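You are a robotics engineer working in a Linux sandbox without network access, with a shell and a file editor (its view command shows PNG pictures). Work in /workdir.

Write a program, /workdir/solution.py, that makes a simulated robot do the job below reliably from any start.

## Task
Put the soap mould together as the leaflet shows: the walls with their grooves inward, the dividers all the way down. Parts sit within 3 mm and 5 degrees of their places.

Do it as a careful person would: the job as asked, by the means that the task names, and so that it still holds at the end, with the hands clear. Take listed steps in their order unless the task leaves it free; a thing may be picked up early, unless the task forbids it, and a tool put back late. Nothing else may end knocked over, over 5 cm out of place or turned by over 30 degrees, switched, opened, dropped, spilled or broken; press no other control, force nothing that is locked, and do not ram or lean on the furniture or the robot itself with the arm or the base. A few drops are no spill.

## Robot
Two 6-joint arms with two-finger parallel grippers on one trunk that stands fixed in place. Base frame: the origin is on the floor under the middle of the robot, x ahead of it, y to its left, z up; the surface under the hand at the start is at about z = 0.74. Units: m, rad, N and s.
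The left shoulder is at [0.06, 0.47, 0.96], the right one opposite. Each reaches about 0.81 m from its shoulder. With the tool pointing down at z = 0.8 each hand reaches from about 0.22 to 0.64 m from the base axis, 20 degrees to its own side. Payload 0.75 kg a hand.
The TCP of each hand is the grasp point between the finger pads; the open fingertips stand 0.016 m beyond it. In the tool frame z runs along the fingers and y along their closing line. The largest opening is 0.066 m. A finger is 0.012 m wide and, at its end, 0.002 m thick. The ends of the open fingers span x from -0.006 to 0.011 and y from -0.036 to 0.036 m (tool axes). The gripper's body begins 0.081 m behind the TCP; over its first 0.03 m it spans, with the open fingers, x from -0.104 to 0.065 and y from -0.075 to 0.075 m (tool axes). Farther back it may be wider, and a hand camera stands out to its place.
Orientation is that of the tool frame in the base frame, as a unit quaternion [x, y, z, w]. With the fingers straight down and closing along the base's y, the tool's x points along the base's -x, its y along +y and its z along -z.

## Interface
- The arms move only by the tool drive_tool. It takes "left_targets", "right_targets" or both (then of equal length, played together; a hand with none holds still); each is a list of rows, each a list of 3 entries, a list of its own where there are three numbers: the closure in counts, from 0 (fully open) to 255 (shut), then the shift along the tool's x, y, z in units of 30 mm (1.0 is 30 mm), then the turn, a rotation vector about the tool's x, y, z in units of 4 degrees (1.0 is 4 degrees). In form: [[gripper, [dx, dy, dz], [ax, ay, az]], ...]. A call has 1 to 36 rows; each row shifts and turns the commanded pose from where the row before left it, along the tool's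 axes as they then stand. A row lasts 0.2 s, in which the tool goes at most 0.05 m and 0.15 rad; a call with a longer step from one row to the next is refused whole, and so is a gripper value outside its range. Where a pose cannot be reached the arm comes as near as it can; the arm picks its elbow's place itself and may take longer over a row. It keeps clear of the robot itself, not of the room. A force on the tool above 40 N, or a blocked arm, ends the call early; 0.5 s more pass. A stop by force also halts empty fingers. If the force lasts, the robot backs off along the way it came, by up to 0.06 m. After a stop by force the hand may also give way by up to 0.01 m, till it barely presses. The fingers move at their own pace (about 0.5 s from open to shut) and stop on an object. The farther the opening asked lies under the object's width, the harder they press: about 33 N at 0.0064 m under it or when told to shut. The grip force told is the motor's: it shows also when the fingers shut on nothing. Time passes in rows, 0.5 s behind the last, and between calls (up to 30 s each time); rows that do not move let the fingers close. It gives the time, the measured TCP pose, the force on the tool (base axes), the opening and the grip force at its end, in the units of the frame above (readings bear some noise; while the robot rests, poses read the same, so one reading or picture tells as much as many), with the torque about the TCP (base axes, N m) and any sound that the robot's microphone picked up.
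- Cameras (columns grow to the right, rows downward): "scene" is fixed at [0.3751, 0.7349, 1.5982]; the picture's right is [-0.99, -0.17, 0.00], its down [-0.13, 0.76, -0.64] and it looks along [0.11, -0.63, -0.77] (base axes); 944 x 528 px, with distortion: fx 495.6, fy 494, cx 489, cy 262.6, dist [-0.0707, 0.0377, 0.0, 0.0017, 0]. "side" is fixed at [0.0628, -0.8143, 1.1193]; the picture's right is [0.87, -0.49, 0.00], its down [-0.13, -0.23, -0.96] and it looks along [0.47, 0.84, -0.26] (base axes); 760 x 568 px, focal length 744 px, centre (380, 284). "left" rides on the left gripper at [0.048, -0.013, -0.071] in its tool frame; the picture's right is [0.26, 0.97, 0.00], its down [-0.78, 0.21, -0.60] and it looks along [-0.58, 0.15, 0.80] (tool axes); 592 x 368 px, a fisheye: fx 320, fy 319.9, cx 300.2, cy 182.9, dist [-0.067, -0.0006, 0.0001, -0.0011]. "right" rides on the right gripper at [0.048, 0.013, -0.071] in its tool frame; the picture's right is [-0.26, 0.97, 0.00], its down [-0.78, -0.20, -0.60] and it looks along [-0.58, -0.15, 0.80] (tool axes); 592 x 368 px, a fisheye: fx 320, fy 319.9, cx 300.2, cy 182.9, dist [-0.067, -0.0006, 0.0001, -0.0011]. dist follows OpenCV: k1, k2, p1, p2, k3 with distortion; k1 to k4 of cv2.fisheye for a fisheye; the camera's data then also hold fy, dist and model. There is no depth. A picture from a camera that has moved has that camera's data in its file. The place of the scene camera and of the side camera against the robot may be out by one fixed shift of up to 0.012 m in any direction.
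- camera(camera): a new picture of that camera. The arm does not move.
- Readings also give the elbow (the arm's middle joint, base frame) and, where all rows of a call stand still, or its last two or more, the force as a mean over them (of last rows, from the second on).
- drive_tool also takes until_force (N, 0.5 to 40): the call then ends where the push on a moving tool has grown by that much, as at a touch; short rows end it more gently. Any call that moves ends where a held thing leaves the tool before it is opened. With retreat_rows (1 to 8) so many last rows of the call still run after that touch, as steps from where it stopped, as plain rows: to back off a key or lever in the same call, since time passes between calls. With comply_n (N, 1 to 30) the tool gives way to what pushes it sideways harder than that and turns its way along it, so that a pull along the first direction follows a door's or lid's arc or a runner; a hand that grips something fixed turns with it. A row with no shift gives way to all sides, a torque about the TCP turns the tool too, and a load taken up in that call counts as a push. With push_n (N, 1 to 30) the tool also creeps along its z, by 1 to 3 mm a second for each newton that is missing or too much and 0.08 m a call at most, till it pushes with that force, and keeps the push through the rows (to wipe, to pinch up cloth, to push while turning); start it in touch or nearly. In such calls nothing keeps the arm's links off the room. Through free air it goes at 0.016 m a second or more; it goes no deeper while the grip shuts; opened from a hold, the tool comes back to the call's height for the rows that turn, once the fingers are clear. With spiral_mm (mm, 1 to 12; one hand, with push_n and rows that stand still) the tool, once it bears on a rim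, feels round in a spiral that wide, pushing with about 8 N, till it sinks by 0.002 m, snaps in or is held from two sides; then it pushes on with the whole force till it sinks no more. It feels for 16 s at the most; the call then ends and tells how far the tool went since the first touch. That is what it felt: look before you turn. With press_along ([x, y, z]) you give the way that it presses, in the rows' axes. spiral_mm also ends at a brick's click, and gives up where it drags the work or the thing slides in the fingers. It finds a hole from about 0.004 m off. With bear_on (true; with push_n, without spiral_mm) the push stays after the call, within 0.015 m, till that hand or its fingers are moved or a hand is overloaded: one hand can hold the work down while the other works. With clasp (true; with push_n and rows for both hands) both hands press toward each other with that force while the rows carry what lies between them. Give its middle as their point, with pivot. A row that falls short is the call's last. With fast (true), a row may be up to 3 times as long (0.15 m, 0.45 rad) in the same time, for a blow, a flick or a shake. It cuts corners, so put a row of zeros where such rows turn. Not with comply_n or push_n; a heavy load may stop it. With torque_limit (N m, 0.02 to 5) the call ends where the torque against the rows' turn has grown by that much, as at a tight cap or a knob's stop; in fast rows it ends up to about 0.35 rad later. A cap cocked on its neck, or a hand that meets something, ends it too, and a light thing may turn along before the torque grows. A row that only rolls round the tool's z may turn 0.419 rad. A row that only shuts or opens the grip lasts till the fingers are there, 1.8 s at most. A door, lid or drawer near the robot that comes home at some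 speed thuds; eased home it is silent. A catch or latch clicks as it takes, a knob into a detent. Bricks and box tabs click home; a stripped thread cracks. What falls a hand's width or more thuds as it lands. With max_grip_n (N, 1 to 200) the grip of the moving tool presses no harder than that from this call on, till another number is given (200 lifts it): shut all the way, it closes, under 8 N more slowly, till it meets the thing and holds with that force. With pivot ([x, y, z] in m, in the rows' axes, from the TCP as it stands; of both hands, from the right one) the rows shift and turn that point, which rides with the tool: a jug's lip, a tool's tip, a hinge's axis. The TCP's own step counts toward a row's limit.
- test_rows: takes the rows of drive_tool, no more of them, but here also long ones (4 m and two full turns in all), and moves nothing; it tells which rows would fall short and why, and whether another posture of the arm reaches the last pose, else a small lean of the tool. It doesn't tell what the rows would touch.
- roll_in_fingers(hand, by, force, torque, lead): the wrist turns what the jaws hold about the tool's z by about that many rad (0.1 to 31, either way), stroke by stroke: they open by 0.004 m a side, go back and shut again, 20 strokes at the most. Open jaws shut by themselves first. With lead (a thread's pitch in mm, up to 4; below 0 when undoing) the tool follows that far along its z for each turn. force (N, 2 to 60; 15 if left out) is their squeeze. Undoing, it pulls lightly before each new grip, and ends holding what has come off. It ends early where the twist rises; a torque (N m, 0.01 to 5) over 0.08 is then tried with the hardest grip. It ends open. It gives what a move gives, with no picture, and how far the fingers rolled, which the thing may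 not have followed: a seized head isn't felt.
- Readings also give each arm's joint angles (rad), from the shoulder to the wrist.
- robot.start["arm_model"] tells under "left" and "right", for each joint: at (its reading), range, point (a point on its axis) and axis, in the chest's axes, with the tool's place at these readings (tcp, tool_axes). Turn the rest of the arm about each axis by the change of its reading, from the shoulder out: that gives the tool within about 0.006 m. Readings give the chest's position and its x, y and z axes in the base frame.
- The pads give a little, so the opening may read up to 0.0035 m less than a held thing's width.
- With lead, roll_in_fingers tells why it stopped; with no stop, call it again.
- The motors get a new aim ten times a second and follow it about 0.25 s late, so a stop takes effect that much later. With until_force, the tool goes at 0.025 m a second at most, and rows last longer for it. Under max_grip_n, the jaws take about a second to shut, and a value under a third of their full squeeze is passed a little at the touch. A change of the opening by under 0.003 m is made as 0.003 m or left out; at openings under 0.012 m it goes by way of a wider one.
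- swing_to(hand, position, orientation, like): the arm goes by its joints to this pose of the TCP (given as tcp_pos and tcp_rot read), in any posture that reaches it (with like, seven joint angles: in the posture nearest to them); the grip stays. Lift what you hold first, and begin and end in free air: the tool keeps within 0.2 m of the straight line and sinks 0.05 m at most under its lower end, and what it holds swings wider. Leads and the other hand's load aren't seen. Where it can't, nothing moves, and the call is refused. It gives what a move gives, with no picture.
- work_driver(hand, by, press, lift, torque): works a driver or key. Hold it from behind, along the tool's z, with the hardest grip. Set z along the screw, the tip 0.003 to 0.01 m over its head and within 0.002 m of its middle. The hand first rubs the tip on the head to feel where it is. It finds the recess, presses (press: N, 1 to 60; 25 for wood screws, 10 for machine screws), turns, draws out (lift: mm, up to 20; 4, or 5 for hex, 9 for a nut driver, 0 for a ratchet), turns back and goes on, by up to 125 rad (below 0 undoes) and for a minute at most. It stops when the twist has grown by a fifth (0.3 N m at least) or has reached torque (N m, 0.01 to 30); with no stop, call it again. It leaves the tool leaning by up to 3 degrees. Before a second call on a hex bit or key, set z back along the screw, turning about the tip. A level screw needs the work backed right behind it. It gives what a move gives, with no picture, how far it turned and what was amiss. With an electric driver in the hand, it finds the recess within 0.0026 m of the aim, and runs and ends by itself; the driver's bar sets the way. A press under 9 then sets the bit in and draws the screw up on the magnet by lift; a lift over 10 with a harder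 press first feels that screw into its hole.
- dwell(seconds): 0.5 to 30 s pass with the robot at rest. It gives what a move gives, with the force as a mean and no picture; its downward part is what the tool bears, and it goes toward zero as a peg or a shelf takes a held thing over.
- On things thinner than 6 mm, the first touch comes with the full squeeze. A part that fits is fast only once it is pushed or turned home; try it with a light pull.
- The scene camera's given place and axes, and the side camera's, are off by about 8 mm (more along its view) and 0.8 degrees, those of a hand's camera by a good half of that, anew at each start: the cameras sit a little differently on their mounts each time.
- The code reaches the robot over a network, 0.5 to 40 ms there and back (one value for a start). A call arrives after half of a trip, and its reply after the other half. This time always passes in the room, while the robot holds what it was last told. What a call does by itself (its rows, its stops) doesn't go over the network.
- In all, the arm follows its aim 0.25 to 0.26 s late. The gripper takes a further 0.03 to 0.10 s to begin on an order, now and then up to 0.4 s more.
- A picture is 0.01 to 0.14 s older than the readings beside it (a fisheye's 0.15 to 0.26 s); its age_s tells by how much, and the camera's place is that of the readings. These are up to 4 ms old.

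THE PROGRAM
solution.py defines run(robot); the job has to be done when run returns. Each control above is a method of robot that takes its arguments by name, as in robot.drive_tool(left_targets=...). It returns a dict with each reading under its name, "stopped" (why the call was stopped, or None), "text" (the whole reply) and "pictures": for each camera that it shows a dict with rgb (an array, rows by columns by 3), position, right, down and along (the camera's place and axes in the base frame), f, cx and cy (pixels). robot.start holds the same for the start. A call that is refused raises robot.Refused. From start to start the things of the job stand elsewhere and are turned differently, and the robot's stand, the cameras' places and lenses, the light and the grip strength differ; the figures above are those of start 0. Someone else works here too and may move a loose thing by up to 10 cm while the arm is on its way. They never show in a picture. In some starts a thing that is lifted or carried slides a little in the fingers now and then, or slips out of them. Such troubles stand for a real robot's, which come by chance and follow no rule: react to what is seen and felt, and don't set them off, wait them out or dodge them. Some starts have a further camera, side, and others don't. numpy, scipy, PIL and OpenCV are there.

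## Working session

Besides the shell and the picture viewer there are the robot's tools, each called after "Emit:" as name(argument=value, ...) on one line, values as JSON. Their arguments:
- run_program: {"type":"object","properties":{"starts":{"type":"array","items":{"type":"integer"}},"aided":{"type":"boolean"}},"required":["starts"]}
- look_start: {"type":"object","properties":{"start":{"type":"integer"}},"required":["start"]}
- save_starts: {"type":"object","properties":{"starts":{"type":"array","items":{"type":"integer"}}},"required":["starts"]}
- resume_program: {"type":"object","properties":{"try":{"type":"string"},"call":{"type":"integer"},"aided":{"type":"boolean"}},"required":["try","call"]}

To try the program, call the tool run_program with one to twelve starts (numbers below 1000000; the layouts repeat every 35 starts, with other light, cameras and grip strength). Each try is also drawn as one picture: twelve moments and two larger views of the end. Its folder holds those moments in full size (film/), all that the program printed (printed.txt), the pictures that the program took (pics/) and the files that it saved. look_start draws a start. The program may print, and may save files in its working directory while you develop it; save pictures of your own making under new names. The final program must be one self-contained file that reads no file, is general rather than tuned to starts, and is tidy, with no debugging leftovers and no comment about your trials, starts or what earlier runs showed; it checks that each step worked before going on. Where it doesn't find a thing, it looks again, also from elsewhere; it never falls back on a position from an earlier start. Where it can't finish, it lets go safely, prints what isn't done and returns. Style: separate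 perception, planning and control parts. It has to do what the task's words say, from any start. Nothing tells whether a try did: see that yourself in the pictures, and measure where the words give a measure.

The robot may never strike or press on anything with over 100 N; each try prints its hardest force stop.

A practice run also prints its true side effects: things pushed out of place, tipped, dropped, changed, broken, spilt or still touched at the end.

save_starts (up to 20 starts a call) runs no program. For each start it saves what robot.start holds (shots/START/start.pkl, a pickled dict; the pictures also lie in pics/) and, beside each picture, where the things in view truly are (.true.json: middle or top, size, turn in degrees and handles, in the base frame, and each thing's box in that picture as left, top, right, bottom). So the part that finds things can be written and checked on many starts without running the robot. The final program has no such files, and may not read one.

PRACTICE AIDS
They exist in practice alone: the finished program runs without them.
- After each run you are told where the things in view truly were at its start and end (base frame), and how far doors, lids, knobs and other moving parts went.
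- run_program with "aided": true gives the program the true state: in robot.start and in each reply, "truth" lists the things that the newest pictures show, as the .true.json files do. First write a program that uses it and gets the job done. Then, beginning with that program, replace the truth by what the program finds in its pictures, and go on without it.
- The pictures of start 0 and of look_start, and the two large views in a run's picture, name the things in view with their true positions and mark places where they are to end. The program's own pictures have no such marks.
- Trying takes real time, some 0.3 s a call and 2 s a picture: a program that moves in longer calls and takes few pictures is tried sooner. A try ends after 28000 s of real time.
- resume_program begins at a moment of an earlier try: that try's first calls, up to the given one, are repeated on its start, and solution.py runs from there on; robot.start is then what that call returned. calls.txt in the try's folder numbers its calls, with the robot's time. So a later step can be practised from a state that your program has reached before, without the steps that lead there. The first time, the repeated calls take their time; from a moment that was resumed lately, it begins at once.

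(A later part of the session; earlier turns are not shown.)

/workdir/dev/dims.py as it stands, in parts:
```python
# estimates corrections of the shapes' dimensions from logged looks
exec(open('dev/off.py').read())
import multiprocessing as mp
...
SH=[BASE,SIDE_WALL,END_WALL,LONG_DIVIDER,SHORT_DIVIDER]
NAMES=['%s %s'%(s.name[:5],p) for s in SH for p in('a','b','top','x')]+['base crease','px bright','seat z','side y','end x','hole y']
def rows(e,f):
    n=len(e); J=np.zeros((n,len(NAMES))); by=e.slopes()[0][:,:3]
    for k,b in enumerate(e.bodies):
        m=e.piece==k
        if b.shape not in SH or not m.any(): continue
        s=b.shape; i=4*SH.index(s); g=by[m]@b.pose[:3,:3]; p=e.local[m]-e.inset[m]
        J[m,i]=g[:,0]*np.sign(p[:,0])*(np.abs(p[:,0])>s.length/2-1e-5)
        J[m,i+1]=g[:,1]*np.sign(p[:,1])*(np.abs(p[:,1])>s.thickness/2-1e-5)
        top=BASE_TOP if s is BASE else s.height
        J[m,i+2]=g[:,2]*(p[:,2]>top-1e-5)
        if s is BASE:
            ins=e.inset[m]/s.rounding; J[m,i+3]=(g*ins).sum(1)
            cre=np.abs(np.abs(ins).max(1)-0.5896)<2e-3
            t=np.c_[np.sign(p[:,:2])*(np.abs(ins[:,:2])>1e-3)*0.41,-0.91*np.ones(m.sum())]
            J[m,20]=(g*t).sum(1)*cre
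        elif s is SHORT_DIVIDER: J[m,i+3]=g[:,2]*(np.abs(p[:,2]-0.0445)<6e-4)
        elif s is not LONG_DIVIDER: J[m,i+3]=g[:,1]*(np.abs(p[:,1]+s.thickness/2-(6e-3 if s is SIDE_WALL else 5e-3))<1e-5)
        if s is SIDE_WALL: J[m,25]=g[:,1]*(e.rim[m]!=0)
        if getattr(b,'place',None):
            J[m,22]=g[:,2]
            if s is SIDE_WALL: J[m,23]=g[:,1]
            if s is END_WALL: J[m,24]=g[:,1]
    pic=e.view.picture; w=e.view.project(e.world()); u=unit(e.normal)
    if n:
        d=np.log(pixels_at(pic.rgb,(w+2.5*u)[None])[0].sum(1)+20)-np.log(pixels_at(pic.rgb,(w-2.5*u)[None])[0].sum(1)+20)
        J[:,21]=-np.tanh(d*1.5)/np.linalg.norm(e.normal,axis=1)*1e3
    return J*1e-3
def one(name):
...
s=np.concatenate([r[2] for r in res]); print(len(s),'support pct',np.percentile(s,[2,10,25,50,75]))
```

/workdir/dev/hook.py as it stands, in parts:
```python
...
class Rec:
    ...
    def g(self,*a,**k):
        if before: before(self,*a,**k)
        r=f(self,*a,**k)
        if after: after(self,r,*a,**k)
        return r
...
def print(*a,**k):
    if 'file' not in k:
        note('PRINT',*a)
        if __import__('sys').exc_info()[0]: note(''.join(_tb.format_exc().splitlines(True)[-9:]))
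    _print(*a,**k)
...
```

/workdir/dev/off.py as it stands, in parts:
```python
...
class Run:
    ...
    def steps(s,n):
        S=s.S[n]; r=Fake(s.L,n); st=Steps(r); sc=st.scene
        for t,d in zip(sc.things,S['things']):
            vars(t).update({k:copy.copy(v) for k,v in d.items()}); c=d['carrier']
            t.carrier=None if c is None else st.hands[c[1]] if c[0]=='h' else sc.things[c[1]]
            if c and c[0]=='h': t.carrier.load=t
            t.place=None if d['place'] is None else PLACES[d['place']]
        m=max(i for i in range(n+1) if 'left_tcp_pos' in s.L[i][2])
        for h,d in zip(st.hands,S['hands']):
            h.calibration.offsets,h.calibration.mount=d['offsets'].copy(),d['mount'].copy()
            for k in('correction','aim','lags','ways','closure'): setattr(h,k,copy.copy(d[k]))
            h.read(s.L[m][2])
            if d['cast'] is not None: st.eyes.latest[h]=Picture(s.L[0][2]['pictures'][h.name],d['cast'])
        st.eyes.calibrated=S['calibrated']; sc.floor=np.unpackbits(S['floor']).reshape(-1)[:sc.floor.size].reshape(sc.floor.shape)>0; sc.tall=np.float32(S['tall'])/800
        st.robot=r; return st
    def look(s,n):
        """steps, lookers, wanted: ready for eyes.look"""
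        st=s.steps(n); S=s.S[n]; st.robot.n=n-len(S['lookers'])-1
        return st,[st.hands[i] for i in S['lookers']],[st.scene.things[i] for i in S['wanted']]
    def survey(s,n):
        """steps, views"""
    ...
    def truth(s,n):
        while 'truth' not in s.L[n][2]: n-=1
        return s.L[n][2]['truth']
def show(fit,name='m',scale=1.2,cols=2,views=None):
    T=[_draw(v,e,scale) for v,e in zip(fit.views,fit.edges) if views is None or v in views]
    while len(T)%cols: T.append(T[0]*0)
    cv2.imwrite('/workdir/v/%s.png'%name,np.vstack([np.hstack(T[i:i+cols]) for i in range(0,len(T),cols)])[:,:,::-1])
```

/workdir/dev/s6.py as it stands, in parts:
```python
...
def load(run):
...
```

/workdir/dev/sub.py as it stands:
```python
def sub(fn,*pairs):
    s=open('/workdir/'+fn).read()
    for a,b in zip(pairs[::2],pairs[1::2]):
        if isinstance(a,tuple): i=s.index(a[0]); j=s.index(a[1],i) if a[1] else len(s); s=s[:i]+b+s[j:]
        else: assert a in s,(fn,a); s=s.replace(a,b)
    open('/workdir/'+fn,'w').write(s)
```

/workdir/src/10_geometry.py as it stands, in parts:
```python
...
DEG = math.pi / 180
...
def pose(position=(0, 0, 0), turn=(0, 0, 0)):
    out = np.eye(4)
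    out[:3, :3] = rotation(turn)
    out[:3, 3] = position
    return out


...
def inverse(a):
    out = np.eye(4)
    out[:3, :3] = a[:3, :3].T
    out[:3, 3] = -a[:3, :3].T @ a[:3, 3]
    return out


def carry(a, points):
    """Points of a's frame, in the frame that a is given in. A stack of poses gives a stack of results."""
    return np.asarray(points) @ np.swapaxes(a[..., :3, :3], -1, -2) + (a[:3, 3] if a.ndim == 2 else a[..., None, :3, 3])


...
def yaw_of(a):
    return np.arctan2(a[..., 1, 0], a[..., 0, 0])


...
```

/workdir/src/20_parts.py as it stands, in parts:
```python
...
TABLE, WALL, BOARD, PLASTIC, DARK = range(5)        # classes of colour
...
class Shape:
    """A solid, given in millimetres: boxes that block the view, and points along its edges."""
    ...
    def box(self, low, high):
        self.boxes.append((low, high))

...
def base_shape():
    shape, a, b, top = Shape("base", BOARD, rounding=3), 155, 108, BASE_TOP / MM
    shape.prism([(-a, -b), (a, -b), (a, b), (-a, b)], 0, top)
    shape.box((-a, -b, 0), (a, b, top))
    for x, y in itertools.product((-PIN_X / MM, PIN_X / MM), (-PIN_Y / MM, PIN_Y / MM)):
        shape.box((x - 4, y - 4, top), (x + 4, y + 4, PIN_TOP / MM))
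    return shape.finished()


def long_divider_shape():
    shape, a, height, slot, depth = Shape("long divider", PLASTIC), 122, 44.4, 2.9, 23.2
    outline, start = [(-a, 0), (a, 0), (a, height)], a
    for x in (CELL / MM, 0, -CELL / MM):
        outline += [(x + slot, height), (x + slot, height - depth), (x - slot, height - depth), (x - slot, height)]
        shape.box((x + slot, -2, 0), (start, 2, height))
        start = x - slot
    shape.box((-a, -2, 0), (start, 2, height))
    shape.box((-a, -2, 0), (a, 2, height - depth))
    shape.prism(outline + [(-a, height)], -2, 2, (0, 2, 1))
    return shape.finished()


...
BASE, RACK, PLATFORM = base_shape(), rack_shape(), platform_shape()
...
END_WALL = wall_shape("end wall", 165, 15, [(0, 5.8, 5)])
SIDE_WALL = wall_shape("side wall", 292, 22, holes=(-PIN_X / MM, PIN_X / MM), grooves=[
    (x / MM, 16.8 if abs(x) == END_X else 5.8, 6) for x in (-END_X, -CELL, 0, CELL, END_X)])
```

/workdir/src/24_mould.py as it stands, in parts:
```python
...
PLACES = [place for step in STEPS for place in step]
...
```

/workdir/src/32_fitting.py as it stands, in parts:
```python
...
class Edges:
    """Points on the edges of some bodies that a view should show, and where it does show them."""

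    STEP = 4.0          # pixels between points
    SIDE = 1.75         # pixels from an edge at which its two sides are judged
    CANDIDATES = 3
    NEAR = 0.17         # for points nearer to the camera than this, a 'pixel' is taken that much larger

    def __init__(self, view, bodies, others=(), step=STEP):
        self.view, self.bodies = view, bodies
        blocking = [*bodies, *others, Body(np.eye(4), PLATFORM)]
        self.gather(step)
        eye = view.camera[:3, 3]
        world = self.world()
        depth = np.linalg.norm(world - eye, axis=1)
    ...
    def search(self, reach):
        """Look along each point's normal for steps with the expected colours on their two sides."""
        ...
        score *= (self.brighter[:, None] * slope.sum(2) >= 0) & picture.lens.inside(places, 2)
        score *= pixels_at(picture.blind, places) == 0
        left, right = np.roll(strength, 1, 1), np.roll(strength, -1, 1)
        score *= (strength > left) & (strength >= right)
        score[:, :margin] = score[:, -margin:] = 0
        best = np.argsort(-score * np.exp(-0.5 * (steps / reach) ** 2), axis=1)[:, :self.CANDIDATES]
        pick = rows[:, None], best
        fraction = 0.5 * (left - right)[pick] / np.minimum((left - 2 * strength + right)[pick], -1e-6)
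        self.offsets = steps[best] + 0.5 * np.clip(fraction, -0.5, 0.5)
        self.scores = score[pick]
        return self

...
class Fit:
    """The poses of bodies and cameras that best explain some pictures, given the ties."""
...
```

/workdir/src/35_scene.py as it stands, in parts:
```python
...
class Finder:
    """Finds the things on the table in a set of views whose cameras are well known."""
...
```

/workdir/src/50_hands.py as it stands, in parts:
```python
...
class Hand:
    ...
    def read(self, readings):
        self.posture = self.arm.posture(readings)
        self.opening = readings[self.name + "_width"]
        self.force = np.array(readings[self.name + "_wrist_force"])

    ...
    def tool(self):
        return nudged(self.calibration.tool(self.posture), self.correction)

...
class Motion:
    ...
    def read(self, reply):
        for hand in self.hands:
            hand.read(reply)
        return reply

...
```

```bash
cd /workdir; cat > /tmp/e.py <<'E'
exec(open('/workdir/dev/sub.py').read())
sub('src/20_parts.py','rounding=3','rounding=4','122, 44.4','122, 44.3')
sub('dev/off.py',"""else PLACES[d['place']]
""","""else PLACES[d['place']]
            if t.place: t.seat=min(t.place.seats,key=lambda q:np.abs(q-t.seat).sum())
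""")
sub('src/32_fitting.py','''        self.offsets = steps[best] + 0.5 * np.clip(fraction, -0.5, 0.5)
''','''        glow = self.GLOW * np.tanh(slope.sum(2) / (profile.sum(2) + 20) * 5)[pick] / np.linalg.norm(self.normal, axis=1)[:, None]
        self.offsets = steps[best] + 0.5 * np.clip(fraction, -0.5, 0.5) + glow
''','''    CANDIDATES = 3
''','''    GLOW = 0.15         # pixels by which the brighter side spreads over an edge
    CANDIDATES = 3
''')
E
python3 /tmp/e.py; export OMP_NUM_THREADS=1; time python3 dev/dims.py 2
```

```text
base a        0.31  [0.24 0.3  0.42]
base b        0.25  [0.21 0.22 0.32]
base top     -0.10  [-0.   -0.28  0.05]
base x        0.28  [ 0.   -0.07  0.97]
side  a       0.09  [0.1  0.06 0.13]
side  b       0.06  [0.05 0.08 0.04]
side  top    -0.00  [ 0.01 -0.01 -0.02]
side  x      -0.00  [-0.01  0.01 -0.01]
end w a      -0.07  [-0.04 -0.07 -0.11]
end w b       0.01  [0.01 0.01 0.02]
end w top     0.02  [ 0.04  0.04 -0.03]
end w x       0.06  [0.06 0.07 0.06]
long  a       0.22  [0.17 0.22 0.29]
long  b       0.01  [-0.01  0.03  0.01]
long  top    -0.13  [-0.13 -0.09 -0.18]
long  x      -0.00  [-0. -0. -0.]
short a       0.10  [ 0.13  0.16 -0.03]
short b       0.01  [-0.03  0.04 -0.01]
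short top    -0.01  [-0.09  0.02 -0.03]
short x       0.08  [ 0.05  0.13 -0.02]
base crease   0.05  [ 0.15  0.17 -0.22]
px bright     0.01  [0.01 0.03 0.  ]
seat z       -0.98  [-0.96 -0.96 -0.89]
side y        0.26  [0.29 0.27 0.17]
end x         0.25  [0.24 0.33 0.13]
hole y       -0.00  [-0.01  0.   -0.  ]
459 support pct [0.67 0.75 0.81 0.86 0.89]
real	1m10.190s
user	2m14.785s
sys	0m1.024s
```

```bash
cd /workdir; cat > /tmp/e.py <<'E'
exec(open('/workdir/dev/sub.py').read())
sub('dev/dims.py',"'hole y']","'hole y','r bottom','r vert','bottom z','seat z end','seat z div','focal']",
"J[m,i+3]=(g*ins).sum(1)","v=(g*ins).sum(1); bot=p[:,2]<1e-5; tp=p[:,2]>top-1e-5; J[m,i+3]=v*tp; J[m,26]=v*bot; J[m,27]=v*~(bot|tp); J[m,28]=g[:,2]*bot",
"J[m,22]=g[:,2]","J[m,22 if s is SIDE_WALL else 29 if s is END_WALL else 30]=g[:,2]",
"    return J*1e-3","        J[:,31]=((w-pic.lens.centre)*e.gauge).sum(1)\n    return J*1e-3")
E
python3 /tmp/e.py; export OMP_NUM_THREADS=1; time python3 dev/dims.py 2
```

```text
base a       -0.13  [-0.07 -0.05 -0.01]
base b        0.08  [0.13 0.14 0.13]
base top     -0.02  [ 0.42 -0.13  0.31]
base x       -2.17  [-1.42 -2.12 -0.94]
side  a       0.06  [0.07 0.04 0.09]
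side  b       0.05  [0.04 0.08 0.04]
side  top     0.01  [0.02 0.01 0.  ]
side  x       0.00  [-0.    0.01 -0.  ]
end w a      -0.11  [-0.08 -0.11 -0.14]
end w b       0.01  [0.   0.   0.01]
end w top     0.02  [ 0.04  0.04 -0.02]
end w x       0.07  [0.07 0.07 0.07]
long  a       0.20  [0.14 0.19 0.28]
long  b       0.01  [-0.01  0.03  0.01]
long  top    -0.16  [-0.15 -0.14 -0.19]
long  x      -0.00  [-0. -0. -0.]
short a       0.07  [ 0.1   0.13 -0.07]
short b       0.01  [-0.03  0.05 -0.02]
short top    -0.06  [-0.11 -0.03 -0.07]
short x       0.04  [ 0.04  0.09 -0.06]
base crease   0.10  [ 0.02  0.03 -0.05]
px bright     0.02  [0.01 0.03 0.01]
seat z       -0.15  [-0.13 -0.2  -0.21]
side y        0.26  [0.25 0.3  0.19]
end x         0.18  [0.17 0.27 0.02]
hole y       -0.00  [-0.01  0.   -0.  ]
r bottom     -3.57  [-1.17 -1.92 -1.4 ]
r vert       -1.75  [-1.43 -1.5  -1.12]
bottom z      4.17  [2.53 2.96 2.79]
seat z end    0.01  [-0.01 -0.02  0.01]
seat z div    0.16  [0.09 0.17 0.07]
focal         0.97  [0.57 0.69 1.44]
459 support pct [0.67 0.75 0.81 0.86 0.89]
real	1m12.970s
user	2m12.843s
sys	0m1.028s
```

```bash
cd /workdir; cat > /tmp/e.py <<'E'
exec(open('/workdir/dev/sub.py').read())
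sub('src/20_parts.py','rounding=4','rounding=1.8','(-a, b)], 0, top)\n    shape.box((-a, -b, 0), (a, b, top))','(-a, b)], feet, top)\n    shape.box((-a, -b, feet), (a, b, top))',
'shape, a, b, top = Shape("base", BOARD, rounding=1.8), 155, 108, BASE','shape, a, b, feet, top = Shape("base", BOARD, rounding=1.8), 155, 108, 4, BASE','122, 44.3','122.1, 44.2')
sub('dev/dims.py','bot=p[:,2]<1e-5','bot=p[:,2]<s.bounds[0,2]+1e-5')
E
python3 /tmp/e.py; export OMP_NUM_THREADS=1; python3 dev/dims.py 2 | grep -E 'base|seat|side y|end x|^r |bottom|focal|supp'; grep -n 'BASE.bounds\|BASE.height' src/*.py
```

```text
base a       -0.15  [-0.14 -0.12 -0.07]
base b        0.07  [0.09 0.1  0.1 ]
base top     -0.19  [ 0.16 -0.25 -0.17]
base x       -0.60  [-0.08 -0.74 -0.14]
base crease   0.07  [ 0.03  0.06 -0.04]
seat z       -0.14  [-0.08 -0.12 -0.21]
side y        0.26  [0.24 0.3  0.23]
end x         0.19  [0.18 0.3  0.03]
r bottom     -2.79  [-1.15 -1.99 -1.69]
r vert       -0.08  [ 0.08 -0.02  0.22]
bottom z      1.38  [0.26 0.82 0.71]
seat z end    0.01  [0.04 0.01 0.02]
seat z div    0.23  [0.18 0.3  0.17]
focal         0.92  [0.63 0.69 1.23]
459 support pct [0.67 0.75 0.81 0.86 0.89]
src/44_station.py:25:    OUTLINE = lattice(BASE.bounds[0], BASE.bounds[1] * [1, 1, 0], 14 * MM)
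src/44_station.py:29:        rim = self.OUTLINE[(np.abs(self.OUTLINE[:, :2]) > BASE.bounds[1, :2] - 1e-6).any(1)]
```

```bash
cd /workdir; sed -i 's/rounding=1.8/rounding=1.5/' src/20_parts.py; cat > dev/d2.py <<'E'
# misses of held parts that truly are seated
exec(open('dev/off.py').read())
import multiprocessing as mp
def one(name):
    R=Run(name); out=[]
    for n,S in R.S.items():
        held=[i for i,t in enumerate(S['things']) if t['carrier'] and t['carrier'][0]=='h']
        if S['kind']!='look' or not held or len(S['wanted'])<2: continue
        st,hands,wanted=R.look(n); p=st.scene.things[held[0]]; c=carry(p.carrier.tool@p.seat,[0,0,p.shape.height/2])
        t=min(R.truth(n)+R.truth(n-1),key=lambda t:np.linalg.norm(t['centre']-c))
        if t['foot_top_z'][0]>0.7685 or t['foot_top_z'][1]>0.769+p.shape.height or 'base' in t['name']: continue
        try: st.eyes.look(hands,wanted)
        except Trouble: continue
        seat=min((s for pl in PLACES if pl.shape is p.shape for s in st.scene.base.pose@pl.seats),key=lambda s:np.abs(s-p.pose).sum())
        ends=p.shape.bounds*[1,0,0]; out.append((p.shape.name,name,n,(carry(inverse(seat)@p.pose,ends)-ends).ravel()*1000))
    return out
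names=[os.path.basename(d) for d in sorted(glob.glob('runs/%s_*'%sys.argv[1]))]
with mp.Pool(2) as P: res=sum(P.map(one,names,1),[])
for k in sorted({r[0] for r in res}):
    a=np.array([r[3] for r in res if r[0]==k]); print(k,len(a),'mean',a.mean(0),'sd',a.std(0),'max',np.abs(a).max(0))
E
export OMP_NUM_THREADS=1; python3 dev/d2.py '01[67]'
```

```text
end wall 21 mean [ 0.11  0.17 -0.27  0.1   0.12 -0.05] sd [1.46 0.76 0.49 1.46 1.13 0.63] max [2.99 1.76 1.62 2.99 3.   1.4 ]
long divider 10 mean [ 0.02 -0.06  0.35  0.02  0.43  0.9 ] sd [1.09 0.77 0.27 1.1  1.28 0.43] max [2.   1.29 0.83 1.99 2.16 1.49]
short divider 20 mean [0.17 0.27 0.33 0.16 0.06 0.78] sd [1.07 1.13 0.79 1.07 0.68 0.64] max [1.77 3.44 2.63 1.76 1.78 2.75]
side wall 56 mean [-0.11 -0.23  0.22 -0.12 -0.34  0.65] sd [0.63 0.62 0.45 0.63 0.69 0.67] max [1.25 2.34 1.47 1.25 3.67 2.52]
```

```bash
cd /workdir; cat > dev/d3.py <<'E'
# survey of a logged try
exec(open('dev/off.py').read())
R=Run(sys.argv[1]); n=int(sys.argv[2]); st,views=R.survey(n)
t0=Finder.trial
def tr(s,t,w,*a):
    r=t0(s,t,w,*a); print('  ',t,w[:3,3],'%.0f'%(yaw_of(w)/DEG),'->',r[2][:3,3],'%.0f'%(yaw_of(r[2])/DEG),'merit %.0f share %.2f'%r[:2]); return r
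Finder.trial=tr
try: print('lost',list(map(str,st.eyes.survey(views))))
except Trouble as e: print(e)
for h in st.hands: print(h.calibration.offsets/h.calibration.SPREAD)
for t in R.L[0][2]['truth']: print(t['name'],t['centre'],t['yaw'])
f=Fit(views,st.scene.things,[]); f.edges=[Edges(v,f.bodies).search(2.5) for v in views]; show(f,'m',0.8,3)
E
python3 dev/d3.py 12 27
```

```text
   base [ 0.47 -0.15  0.74] -0 -> [ 0.47 -0.15  0.74] -0 merit 812 share 0.80
   rack [ 0.46 -0.4   0.74] 78 -> [ 0.46 -0.4   0.74] 79 merit 1313 share 0.75
   rack [ 0.46 -0.4   0.74] -102 -> [ 0.46 -0.4   0.74] -101 merit 1835 share 0.89
   side wall [0.59 0.18 0.74] 0 -> [0.6  0.17 0.74] -180 merit 298 share 0.54
   side wall [0.56 0.18 0.74] 0 -> [0.56 0.19 0.74] -0 merit 42 share 0.39
   side wall [ 0.14 -0.46  0.74] 93 -> [ 0.14 -0.46  0.74] 93 merit 0 share 0.00
   side wall [0.53 0.18 0.74] 0 -> [0.55 0.18 0.74] -179 merit 77 share 0.41
   side wall [ 0.14 -0.46  0.74] 93 -> [ 0.14 -0.46  0.74] 93 merit 0 share 0.00
   side wall [ 0.14 -0.43  0.74] 90 -> [ 0.14 -0.43  0.74] 90 merit 0 share 0.00
   side wall [ 0.14 -0.4   0.74] 90 -> [ 0.14 -0.4   0.74] 90 merit 0 share 0.00
   side wall [ 0.14 -0.48  0.74] 93 -> [ 0.14 -0.48  0.74] 93 merit 0 share 0.00
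   end wall [0.51 0.34 0.74] 51 -> [0.51 0.34 0.74] 50 merit 370 share 0.88
   end wall [0.5  0.22 0.74] 0 -> [0.5  0.23 0.74] 0 merit 249 share 0.70
   end wall [0.48 0.22 0.74] 0 -> [0.48 0.23 0.74] 0 merit 137 share 0.56
   end wall [0.53 0.22 0.74] 0 -> [0.53 0.23 0.74] 0 merit 74 share 0.46
   end wall [ 0.14 -0.41  0.74] 90 -> [ 0.14 -0.41  0.74] 90 merit 0 share 0.00
lost ['side wall']
[-1.17  1.29 -0.23  0.66  0.93  0.49 -0.33 -1.01 -0.16  0.1  -0.51  0.06  0.95 -0.68  0.06]
[-0.23 -0.19 -0.75  1.85  0.6   0.23  0.36  1.02  0.34 -0.07  0.6  -0.34  0.03  0.25  0.03]
soap mould base [0.479, -0.172, 0.765] 178.0
long side wall [0.439, 0.077, 0.762] 143.0
short end wall [0.513, 0.25, 0.762] 0.0
long side wall [0.602, 0.212, 0.762] -180.0
short end wall [0.521, 0.366, 0.762] 50.0
long divider [0.478, -0.351, 0.768] -13.0
short divider [0.468, -0.396, 0.777] -13.0
short divider [0.458, -0.44, 0.777] -13.0
short divider [0.448, -0.485, 0.777] -13.0
divider rack [0.463, -0.418, 0.754] -103.0
```

View /workdir/v/m.png

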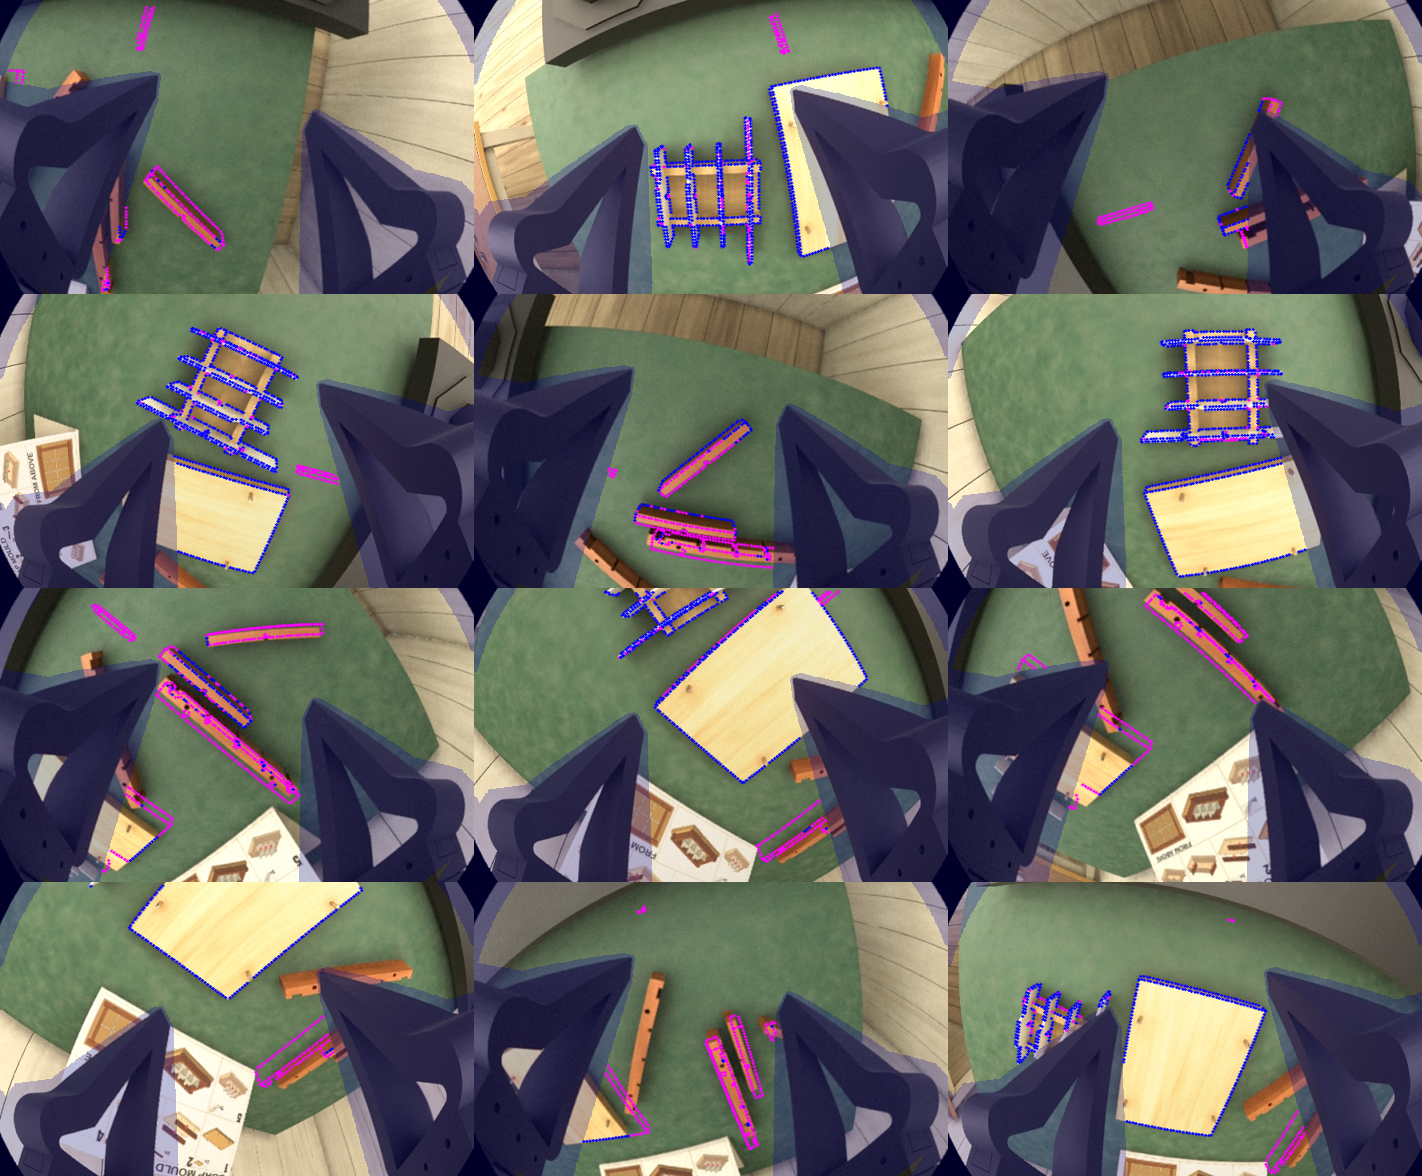

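```bash
cd /workdir; cat > dev/slides.py <<'E'
import sys,glob,re,numpy as np
for d in sorted(glob.glob('runs/%s_*'%sys.argv[1]),key=lambda d:int(d.split('start')[1])):
    last=None;k=0
    for l in open(d+'/notes.txt'):
        if 'TAKE' in l: name=l.split()[3]; k+=1
        m=re.search(r'\[(\d+)\] +taken.*grip \[(.*?)\]',l)
        if m: last=np.r_[np.array(m[2].split(),float),0,0,0]; first=1
        m=re.search(r'\[(\d+)\] +miss.*grip \[(.*?)\] \[(.*?)\]',l)
        if m:
            g=np.array((m[2]+' '+m[3]).split(),float); dd=g-last
            if np.abs(dd[:3]).max()>3 or first and np.abs(dd[3:]).max()>2.5: print(d[5:],m[1],'take',k,name,'first' if first else '',np.round(dd,1))
            last=g; first=0
E
python3 dev/slides.py '01[67]'; for s in 7 11 14 16; do grep -B7 -A1 'DRAW' runs/017_start$s/notes.txt | grep -v look | cut -c1-150; echo; done
```

```text
016_start4 463 take 8 short first [-0.6  0.3  5.4  0.3 -0.4  0.4]
016_start4 501 take 9 short first [-4.1 -0.6 -1.5 -0.2 -0.9  0.2]
016_start5 479 take 3 side  [ 4.1 -1.  -1.2  2.   7.3 -2.5]
017_start7 486 take 9 short first [-2.4 -0.5  4.8 -0.6 -2.2 -0.8]
017_start9 113 take 2 side first [ 0.4 -0.3  3.8 -0.4  5.  -0.2]
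017_start10 218 take 4 end first [ 3.   0.  -3.2  0.3  9.2  0.1]
017_start11 351 take 8 short first [-2.4  0.7  4.3 -0.5 -0.   0.1]
017_start11 356 take 8 short  [ 1.7  0.2  5.2 -0.7  4.4 -0.2]
017_start13 243 take 5 long first [ 1.  -1.5  3.6  0.2  0.6  0.2]
017_start14 372 take 8 short first [-3.   0.6  0.7  0.2 -0.8  0. ]
017_start16 107 take 2 side first [-0.3 -0.1  2.8 -0.2  3.4  0.2]
017_start16 160 take 2 side  [ 1.7 -0.1  6.   0.3 -2.1  0.1]
017_start16 404 take 8 short first [-1.1  0.5  6.1  0.3 -0.5  0. ]
017_start16 443 take 9 short first [-1.7  0.5  6.3  0.3 -0.4  0.1]
017_start18 170 take 3 side first [ 0.5  0.3  3.7  0.3  3.2 -0.2]
017_start18 250 take 5 end first [-3.4 -2.1  4.8  1.3 -1.6 -0.6]
017_start18 343 take 7 short  [ 3.3 -0.5 -1.8 -0.3  0.5 -0.2]
[340]     miss x2.1 y0.4,2.3 z-5.5,0.8 roll0.0 grip [-1.7 -0.4  1. ] [-0.2  0.  -0.1] sd [0.21 0.51 0.33] F [2. 2. 4.]
[340]     WIGGLE
[344]     miss x8.7 y6.9,7.4 z-6.6,11.9 roll1.3 grip [-1.4 -0.3  0.8] [-0.2  1.9 -0.2] sd [0.22 0.54 0.32] F [-5. -9.  0.]
[344]     WIGGLE
[348]     miss x14.3 y15.1,13.2 z-3.7,18.5 roll2.8 grip [-1.4 -0.4  0.8] [-0.2  1.9 -0.1] sd [0.23 0.54 0.32] F [ -5. -11.  -0.]
[348]     DRAW OUT

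[403]     miss x-4.8 y-0.7,0.3 z0.2,-2.7 roll0.3 grip [-1.8  1.   1.3] [-0.8 -0.5 -0.1] sd [0.38 0.22 0.27] F [1. 3. 6.]
[403]     WIGGLE
[407]     miss x-8.1 y1.1,1.8 z0.7,-12.2 roll0.1 grip [-2.5  1.   1.3] [-0.6 -3.7 -0. ] sd [0.35 0.22 0.27] F [5. 5. 6.]
[407]     WIGGLE
[411]     miss x-7.9 y-0.2,1.9 z1.0,-15.4 roll0.5 grip [-2.8  1.   1.5] [-0.6 -5.3  0.1] sd [0.37 0.22 0.27] F [-2. -4. -2.]
[411]     DRAW OUT

[165]     miss x-3.4 y-1.3,-0.5 z0.7,-7.3 roll0.1 grip [ 1.  -0.3  1.6] [-0.2 -2.7 -0.1] sd [0.39 0.28 0.37] F [ 0. -0.  6.]
[165]     WIGGLE
[169]     miss x-3.9 y-1.7,-0.5 z3.3,-9.2 roll-0.2 grip [ 0.9 -0.3  1.4] [-0.2 -4.  -0.1] sd [0.4  0.28 0.37] F [-1. -1. -5.]
[169]     WIGGLE
[173]     miss x-5.3 y-2.9,-0.7 z7.1,-10.6 roll-0.5 grip [ 0.5 -0.4  1.6] [-0.1 -5.5 -0.3] sd [0.39 0.27 0.36] F [ 0. -4. -4.]
[173]     DRAW OUT

[211]     miss x-1.3 y-1.8,-1.1 z-0.2,-9.1 roll0.4 grip [ 0.4 -0.1  1.7] [-0.2 -3.4  0. ] sd [0.4  0.47 0.34] F [ 2. -5.  7.]
[211]     WIGGLE
[215]     miss x-3.5 y-2.6,-0.1 z0.5,-13.8 roll-0.2 grip [ 0.1 -0.2  1.8] [-0.  -5.   0.1] sd [0.39 0.47 0.34] F [  5. -12.  -1.]
[215]     WIGGLE
[219]     miss x-5.5 y-2.7,0.1 z0.6,-16.3 roll-0.4 grip [ 0.1 -0.2  1.7] [-0.  -5.4  0.4] sd [0.39 0.47 0.34] F [  4. -14.  -1.]
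[219]     DRAW OUT
```

```bash
cd /workdir; f(){ awk -v a=$2 -v b=$3 '{n=substr($1,2)+0} n>=a && n<=b' runs/017_start$1/notes.txt | grep -v ' look ' | sed 's/ sd .*F/ F/' | cut -c1-140; echo; }; f 11 376 403; f 14 136 165; f 16 179 211; f 7 325 340
cat > dev/desc.py <<'E'
# drift of the part during the first descent
import sys,glob,re,numpy as np
rows=[]
for d in sorted(glob.glob('runs/%s_*'%sys.argv[1])):
    last=None
    for l in open(d+'/notes.txt'):
        if 'TAKE' in l: name=l.split()[3]; last=None
        m=re.search(r'\[(\d+)\] +miss x(\S+) y(\S+),(\S+) z(\S+),(\S+)',l)
        if m:
            v=np.array(m.groups(),float)
            if last is not None and last[4:].min()>0 and v[0]-last[0]==4 and v[4:].mean()<last[4:].mean()-4 and v[4:].mean()<1.5: rows.append((name,last[1:],v[1:]))
            last=v
for k in sorted({r[0] for r in rows}):
    a=np.array([r[1] for r in rows if r[0]==k]); b=np.array([r[2] for r in rows if r[0]==k])
    print(k,len(a),'before sd',a.std(0).round(1),'after mean',b.mean(0).round(1),'sd',b.std(0).round(1),'held up %d'%(b[:,3:].max(1)>-1.5).sum())
E
python3 dev/desc.py 017
```

```text
[376]   PLACED [[0.6, -0.4, 0.6], [0.6, -0.1, 0.7]]
[376] TAKE right short divider 6 c2.1 off0 tilt-10 lean0
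[383]       reach r [[3.9,1.7,3.8],[0.4,-0.4,0.6]]
[386]   closed in [-2.18 -0.36 -1.39]
[388]   taken w2.9 grip [-2.39  0.   -0.99]
[394]     miss x-1.6 y0.4,0.1 z18.7,17.6 roll0.3 grip [-1.6  0.9  1.1] [-0.7 -0.2  0. ] F [-1. -3.  0.]
[396]       reach r [[0.0,-2.4,-3.2],[-0.0,0.5,-1.2]]
[399]     miss x-0.9 y0.7,-0.1 z3.9,3.7 roll0.4 grip [-1.7  1.   1.4] [-0.7 -0.3  0.1] F [-4. -7.  0.]
[403]     miss x-4.8 y-0.7,0.3 z0.2,-2.7 roll0.3 grip [-1.8  1.   1.3] [-0.8 -0.5 -0.1] F [1. 3. 6.]
[403]     WIGGLE

[136]   PLACED [[-0.8, 0.3, 0.6], [-0.8, 0.8, 1.1]]
[136] TAKE left end wall 3 c1.9 off11 tilt-5 lean0
[144]       reach l [[-0.2,-2.1,4.1],[-0.7,0.7,-0.8]]
[147]   closed in [1.27 0.49 2.1 ]
[149]   taken w14.0 grip [1.45 0.   1.98]
[156]     miss x-1.2 y0.8,2.0 z23.0,21.1 roll-0.2 grip [ 1.5 -0.3  1.5] [-0.2 -0.3 -0.3] F [-0.  2.  0.]
[158]       reach l [[2.6,2.8,-1.5],[0.1,-1.1,0.5]]
[161]     miss x-0.9 y-0.5,0.1 z5.2,5.0 roll-0.0 grip [ 1.6 -0.3  1.5] [-0.  -0.3 -0.2] F [ 1. -1.  3.]
[165]     miss x-3.4 y-1.3,-0.5 z0.7,-7.3 roll0.1 grip [ 1.  -0.3  1.6] [-0.2 -2.7 -0.1] F [ 0. -0.  6.]
[165]     WIGGLE

[179]   PLACED [[-0.4, 0.8, 0.4], [-0.4, 0.5, 0.3]]
[179] TAKE left end wall 3 c7.0 off-42 tilt20 lean0
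[187]       reach l [[2.2,-2.2,1.5],[0.6,0.4,-0.4]]
[190]       reach l [[-0.4,-0.4,-1.2]]
[193]   closed in [1.26 0.21 1.53]
[195]   taken w14.0 grip [0.66 0.   1.87]
[202]     miss x3.3 y-6.0,-3.1 z21.2,23.1 roll-1.6 grip [ 0.4 -0.4  1.9] [ 0.2 -0.4  0. ] F [-2.  6. -1.]
[204]       reach l [[5.1,1.4,0.7],[0.7,0.6,-0.9]]
[207]     miss x-0.4 y-1.2,-0.4 z5.7,-0.7 roll0.3 grip [ 0.1 -0.2  1.8] [-0.1 -2.8 -0. ] F [-2.  3.  2.]
[211]     miss x-1.3 y-1.8,-1.1 z-0.2,-9.1 roll0.4 grip [ 0.4 -0.1  1.7] [-0.2 -3.4  0. ] F [ 2. -5.  7.]
[211]     WIGGLE

[331]     miss x9.8 y-0.3,-0.6 z24.2,28.4 roll-0.7 grip [-2.  -0.4  0.7] [-0.2 -1.   0. ] F [-3. -7.  0.]
[333]       reach r [[8.3,-0.6,4.9],[0.7,-0.0,-1.3]]
[336]     miss x0.7 y-0.1,0.2 z3.3,3.3 roll-0.3 grip [-1.9 -0.5  1. ] [-0.1 -1.1  0.1] F [-3. -7.  2.]
[340]     miss x2.1 y0.4,2.3 z-5.5,0.8 roll0.0 grip [-1.7 -0.4  1. ] [-0.2  0.  -0.1] F [2. 2. 4.]
[340]     WIGGLE

end 17 before sd [0.4 0.5 0.7 0.9 1.1] after mean [-0.1  0.2  0.1 -6.5 -6.7] sd [1.1 0.8 0.6 2.  1.2] held up 1
long 8 before sd [0.3 0.7 0.6 0.8 1. ] after mean [ 0.1  0.7  0.6 -6.9 -5.6] sd [0.8 0.8 1.  0.9 2.6] held up 1
short 23 before sd [0.6 0.6 0.7 1.2 1.2] after mean [-0.   0.1  0.1 -6.5 -6.7] sd [1.2 0.5 0.6 1.9 1.4] held up 1
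side 20 before sd [0.4 0.7 0.6 1.3 1.7] after mean [-0.1  0.3  0.8 -6.7 -5.4] sd [0.5 0.8 0.6 2.1 2.6] held up 1
```

```bash
cd /workdir; cat > dev/moves.py <<'E'
# moves.py RUNNO : things that turn up somewhere new while no hand is shut, from the truth
import pickle,sys,glob,numpy as np
for d in sorted(glob.glob('runs/%s_*'%sys.argv[1]),key=lambda d:int(d.split('start')[1])):
    L=pickle.load(open(d+'/log.pkl','rb')); seen=[]; hands=[]; first={}
    for n,(k,a,o) in enumerate(L):
        if 'left_tcp_pos' in o: hands.append((n,[(np.array(o[h+'_tcp_pos']),o[h+'_width']) for h in('left','right')]))
        for t in o.get('truth',[]):
            c=np.array(t['centre']); same=[s for s in seen if s[0]==t['name']]
            near=min([np.linalg.norm(s[1]-c) for s in same],default=0)
            touched=any(w<0.05 and np.linalg.norm(p-c)<0.2 for m,H in hands[-3:] for p,w in H)
            if near>0.012 and n>0 and not touched and t['name']!='leaflet': print(d[5:],n,t['name'],c,t['yaw'],t['tilt'],'%.0f mm'%(near*1000),'t=%.0f'%[L[m][2]['time_s'] for m,_ in hands[-1:]][0],[np.round(p,2) for p,w in hands[-1][1]])
            if near>0.002 or not same: seen.append((t['name'],c))
E
python3 dev/moves.py '01[67]' | cut -c1-200
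```

```text
017_start8 56 soap mould base [ 0.429 -0.005  0.765] 1.0 0 54 mm t=106 [array([0.53, 0.36, 0.84]), array([ 0.3 , -0.4 ,  1.02])]
```

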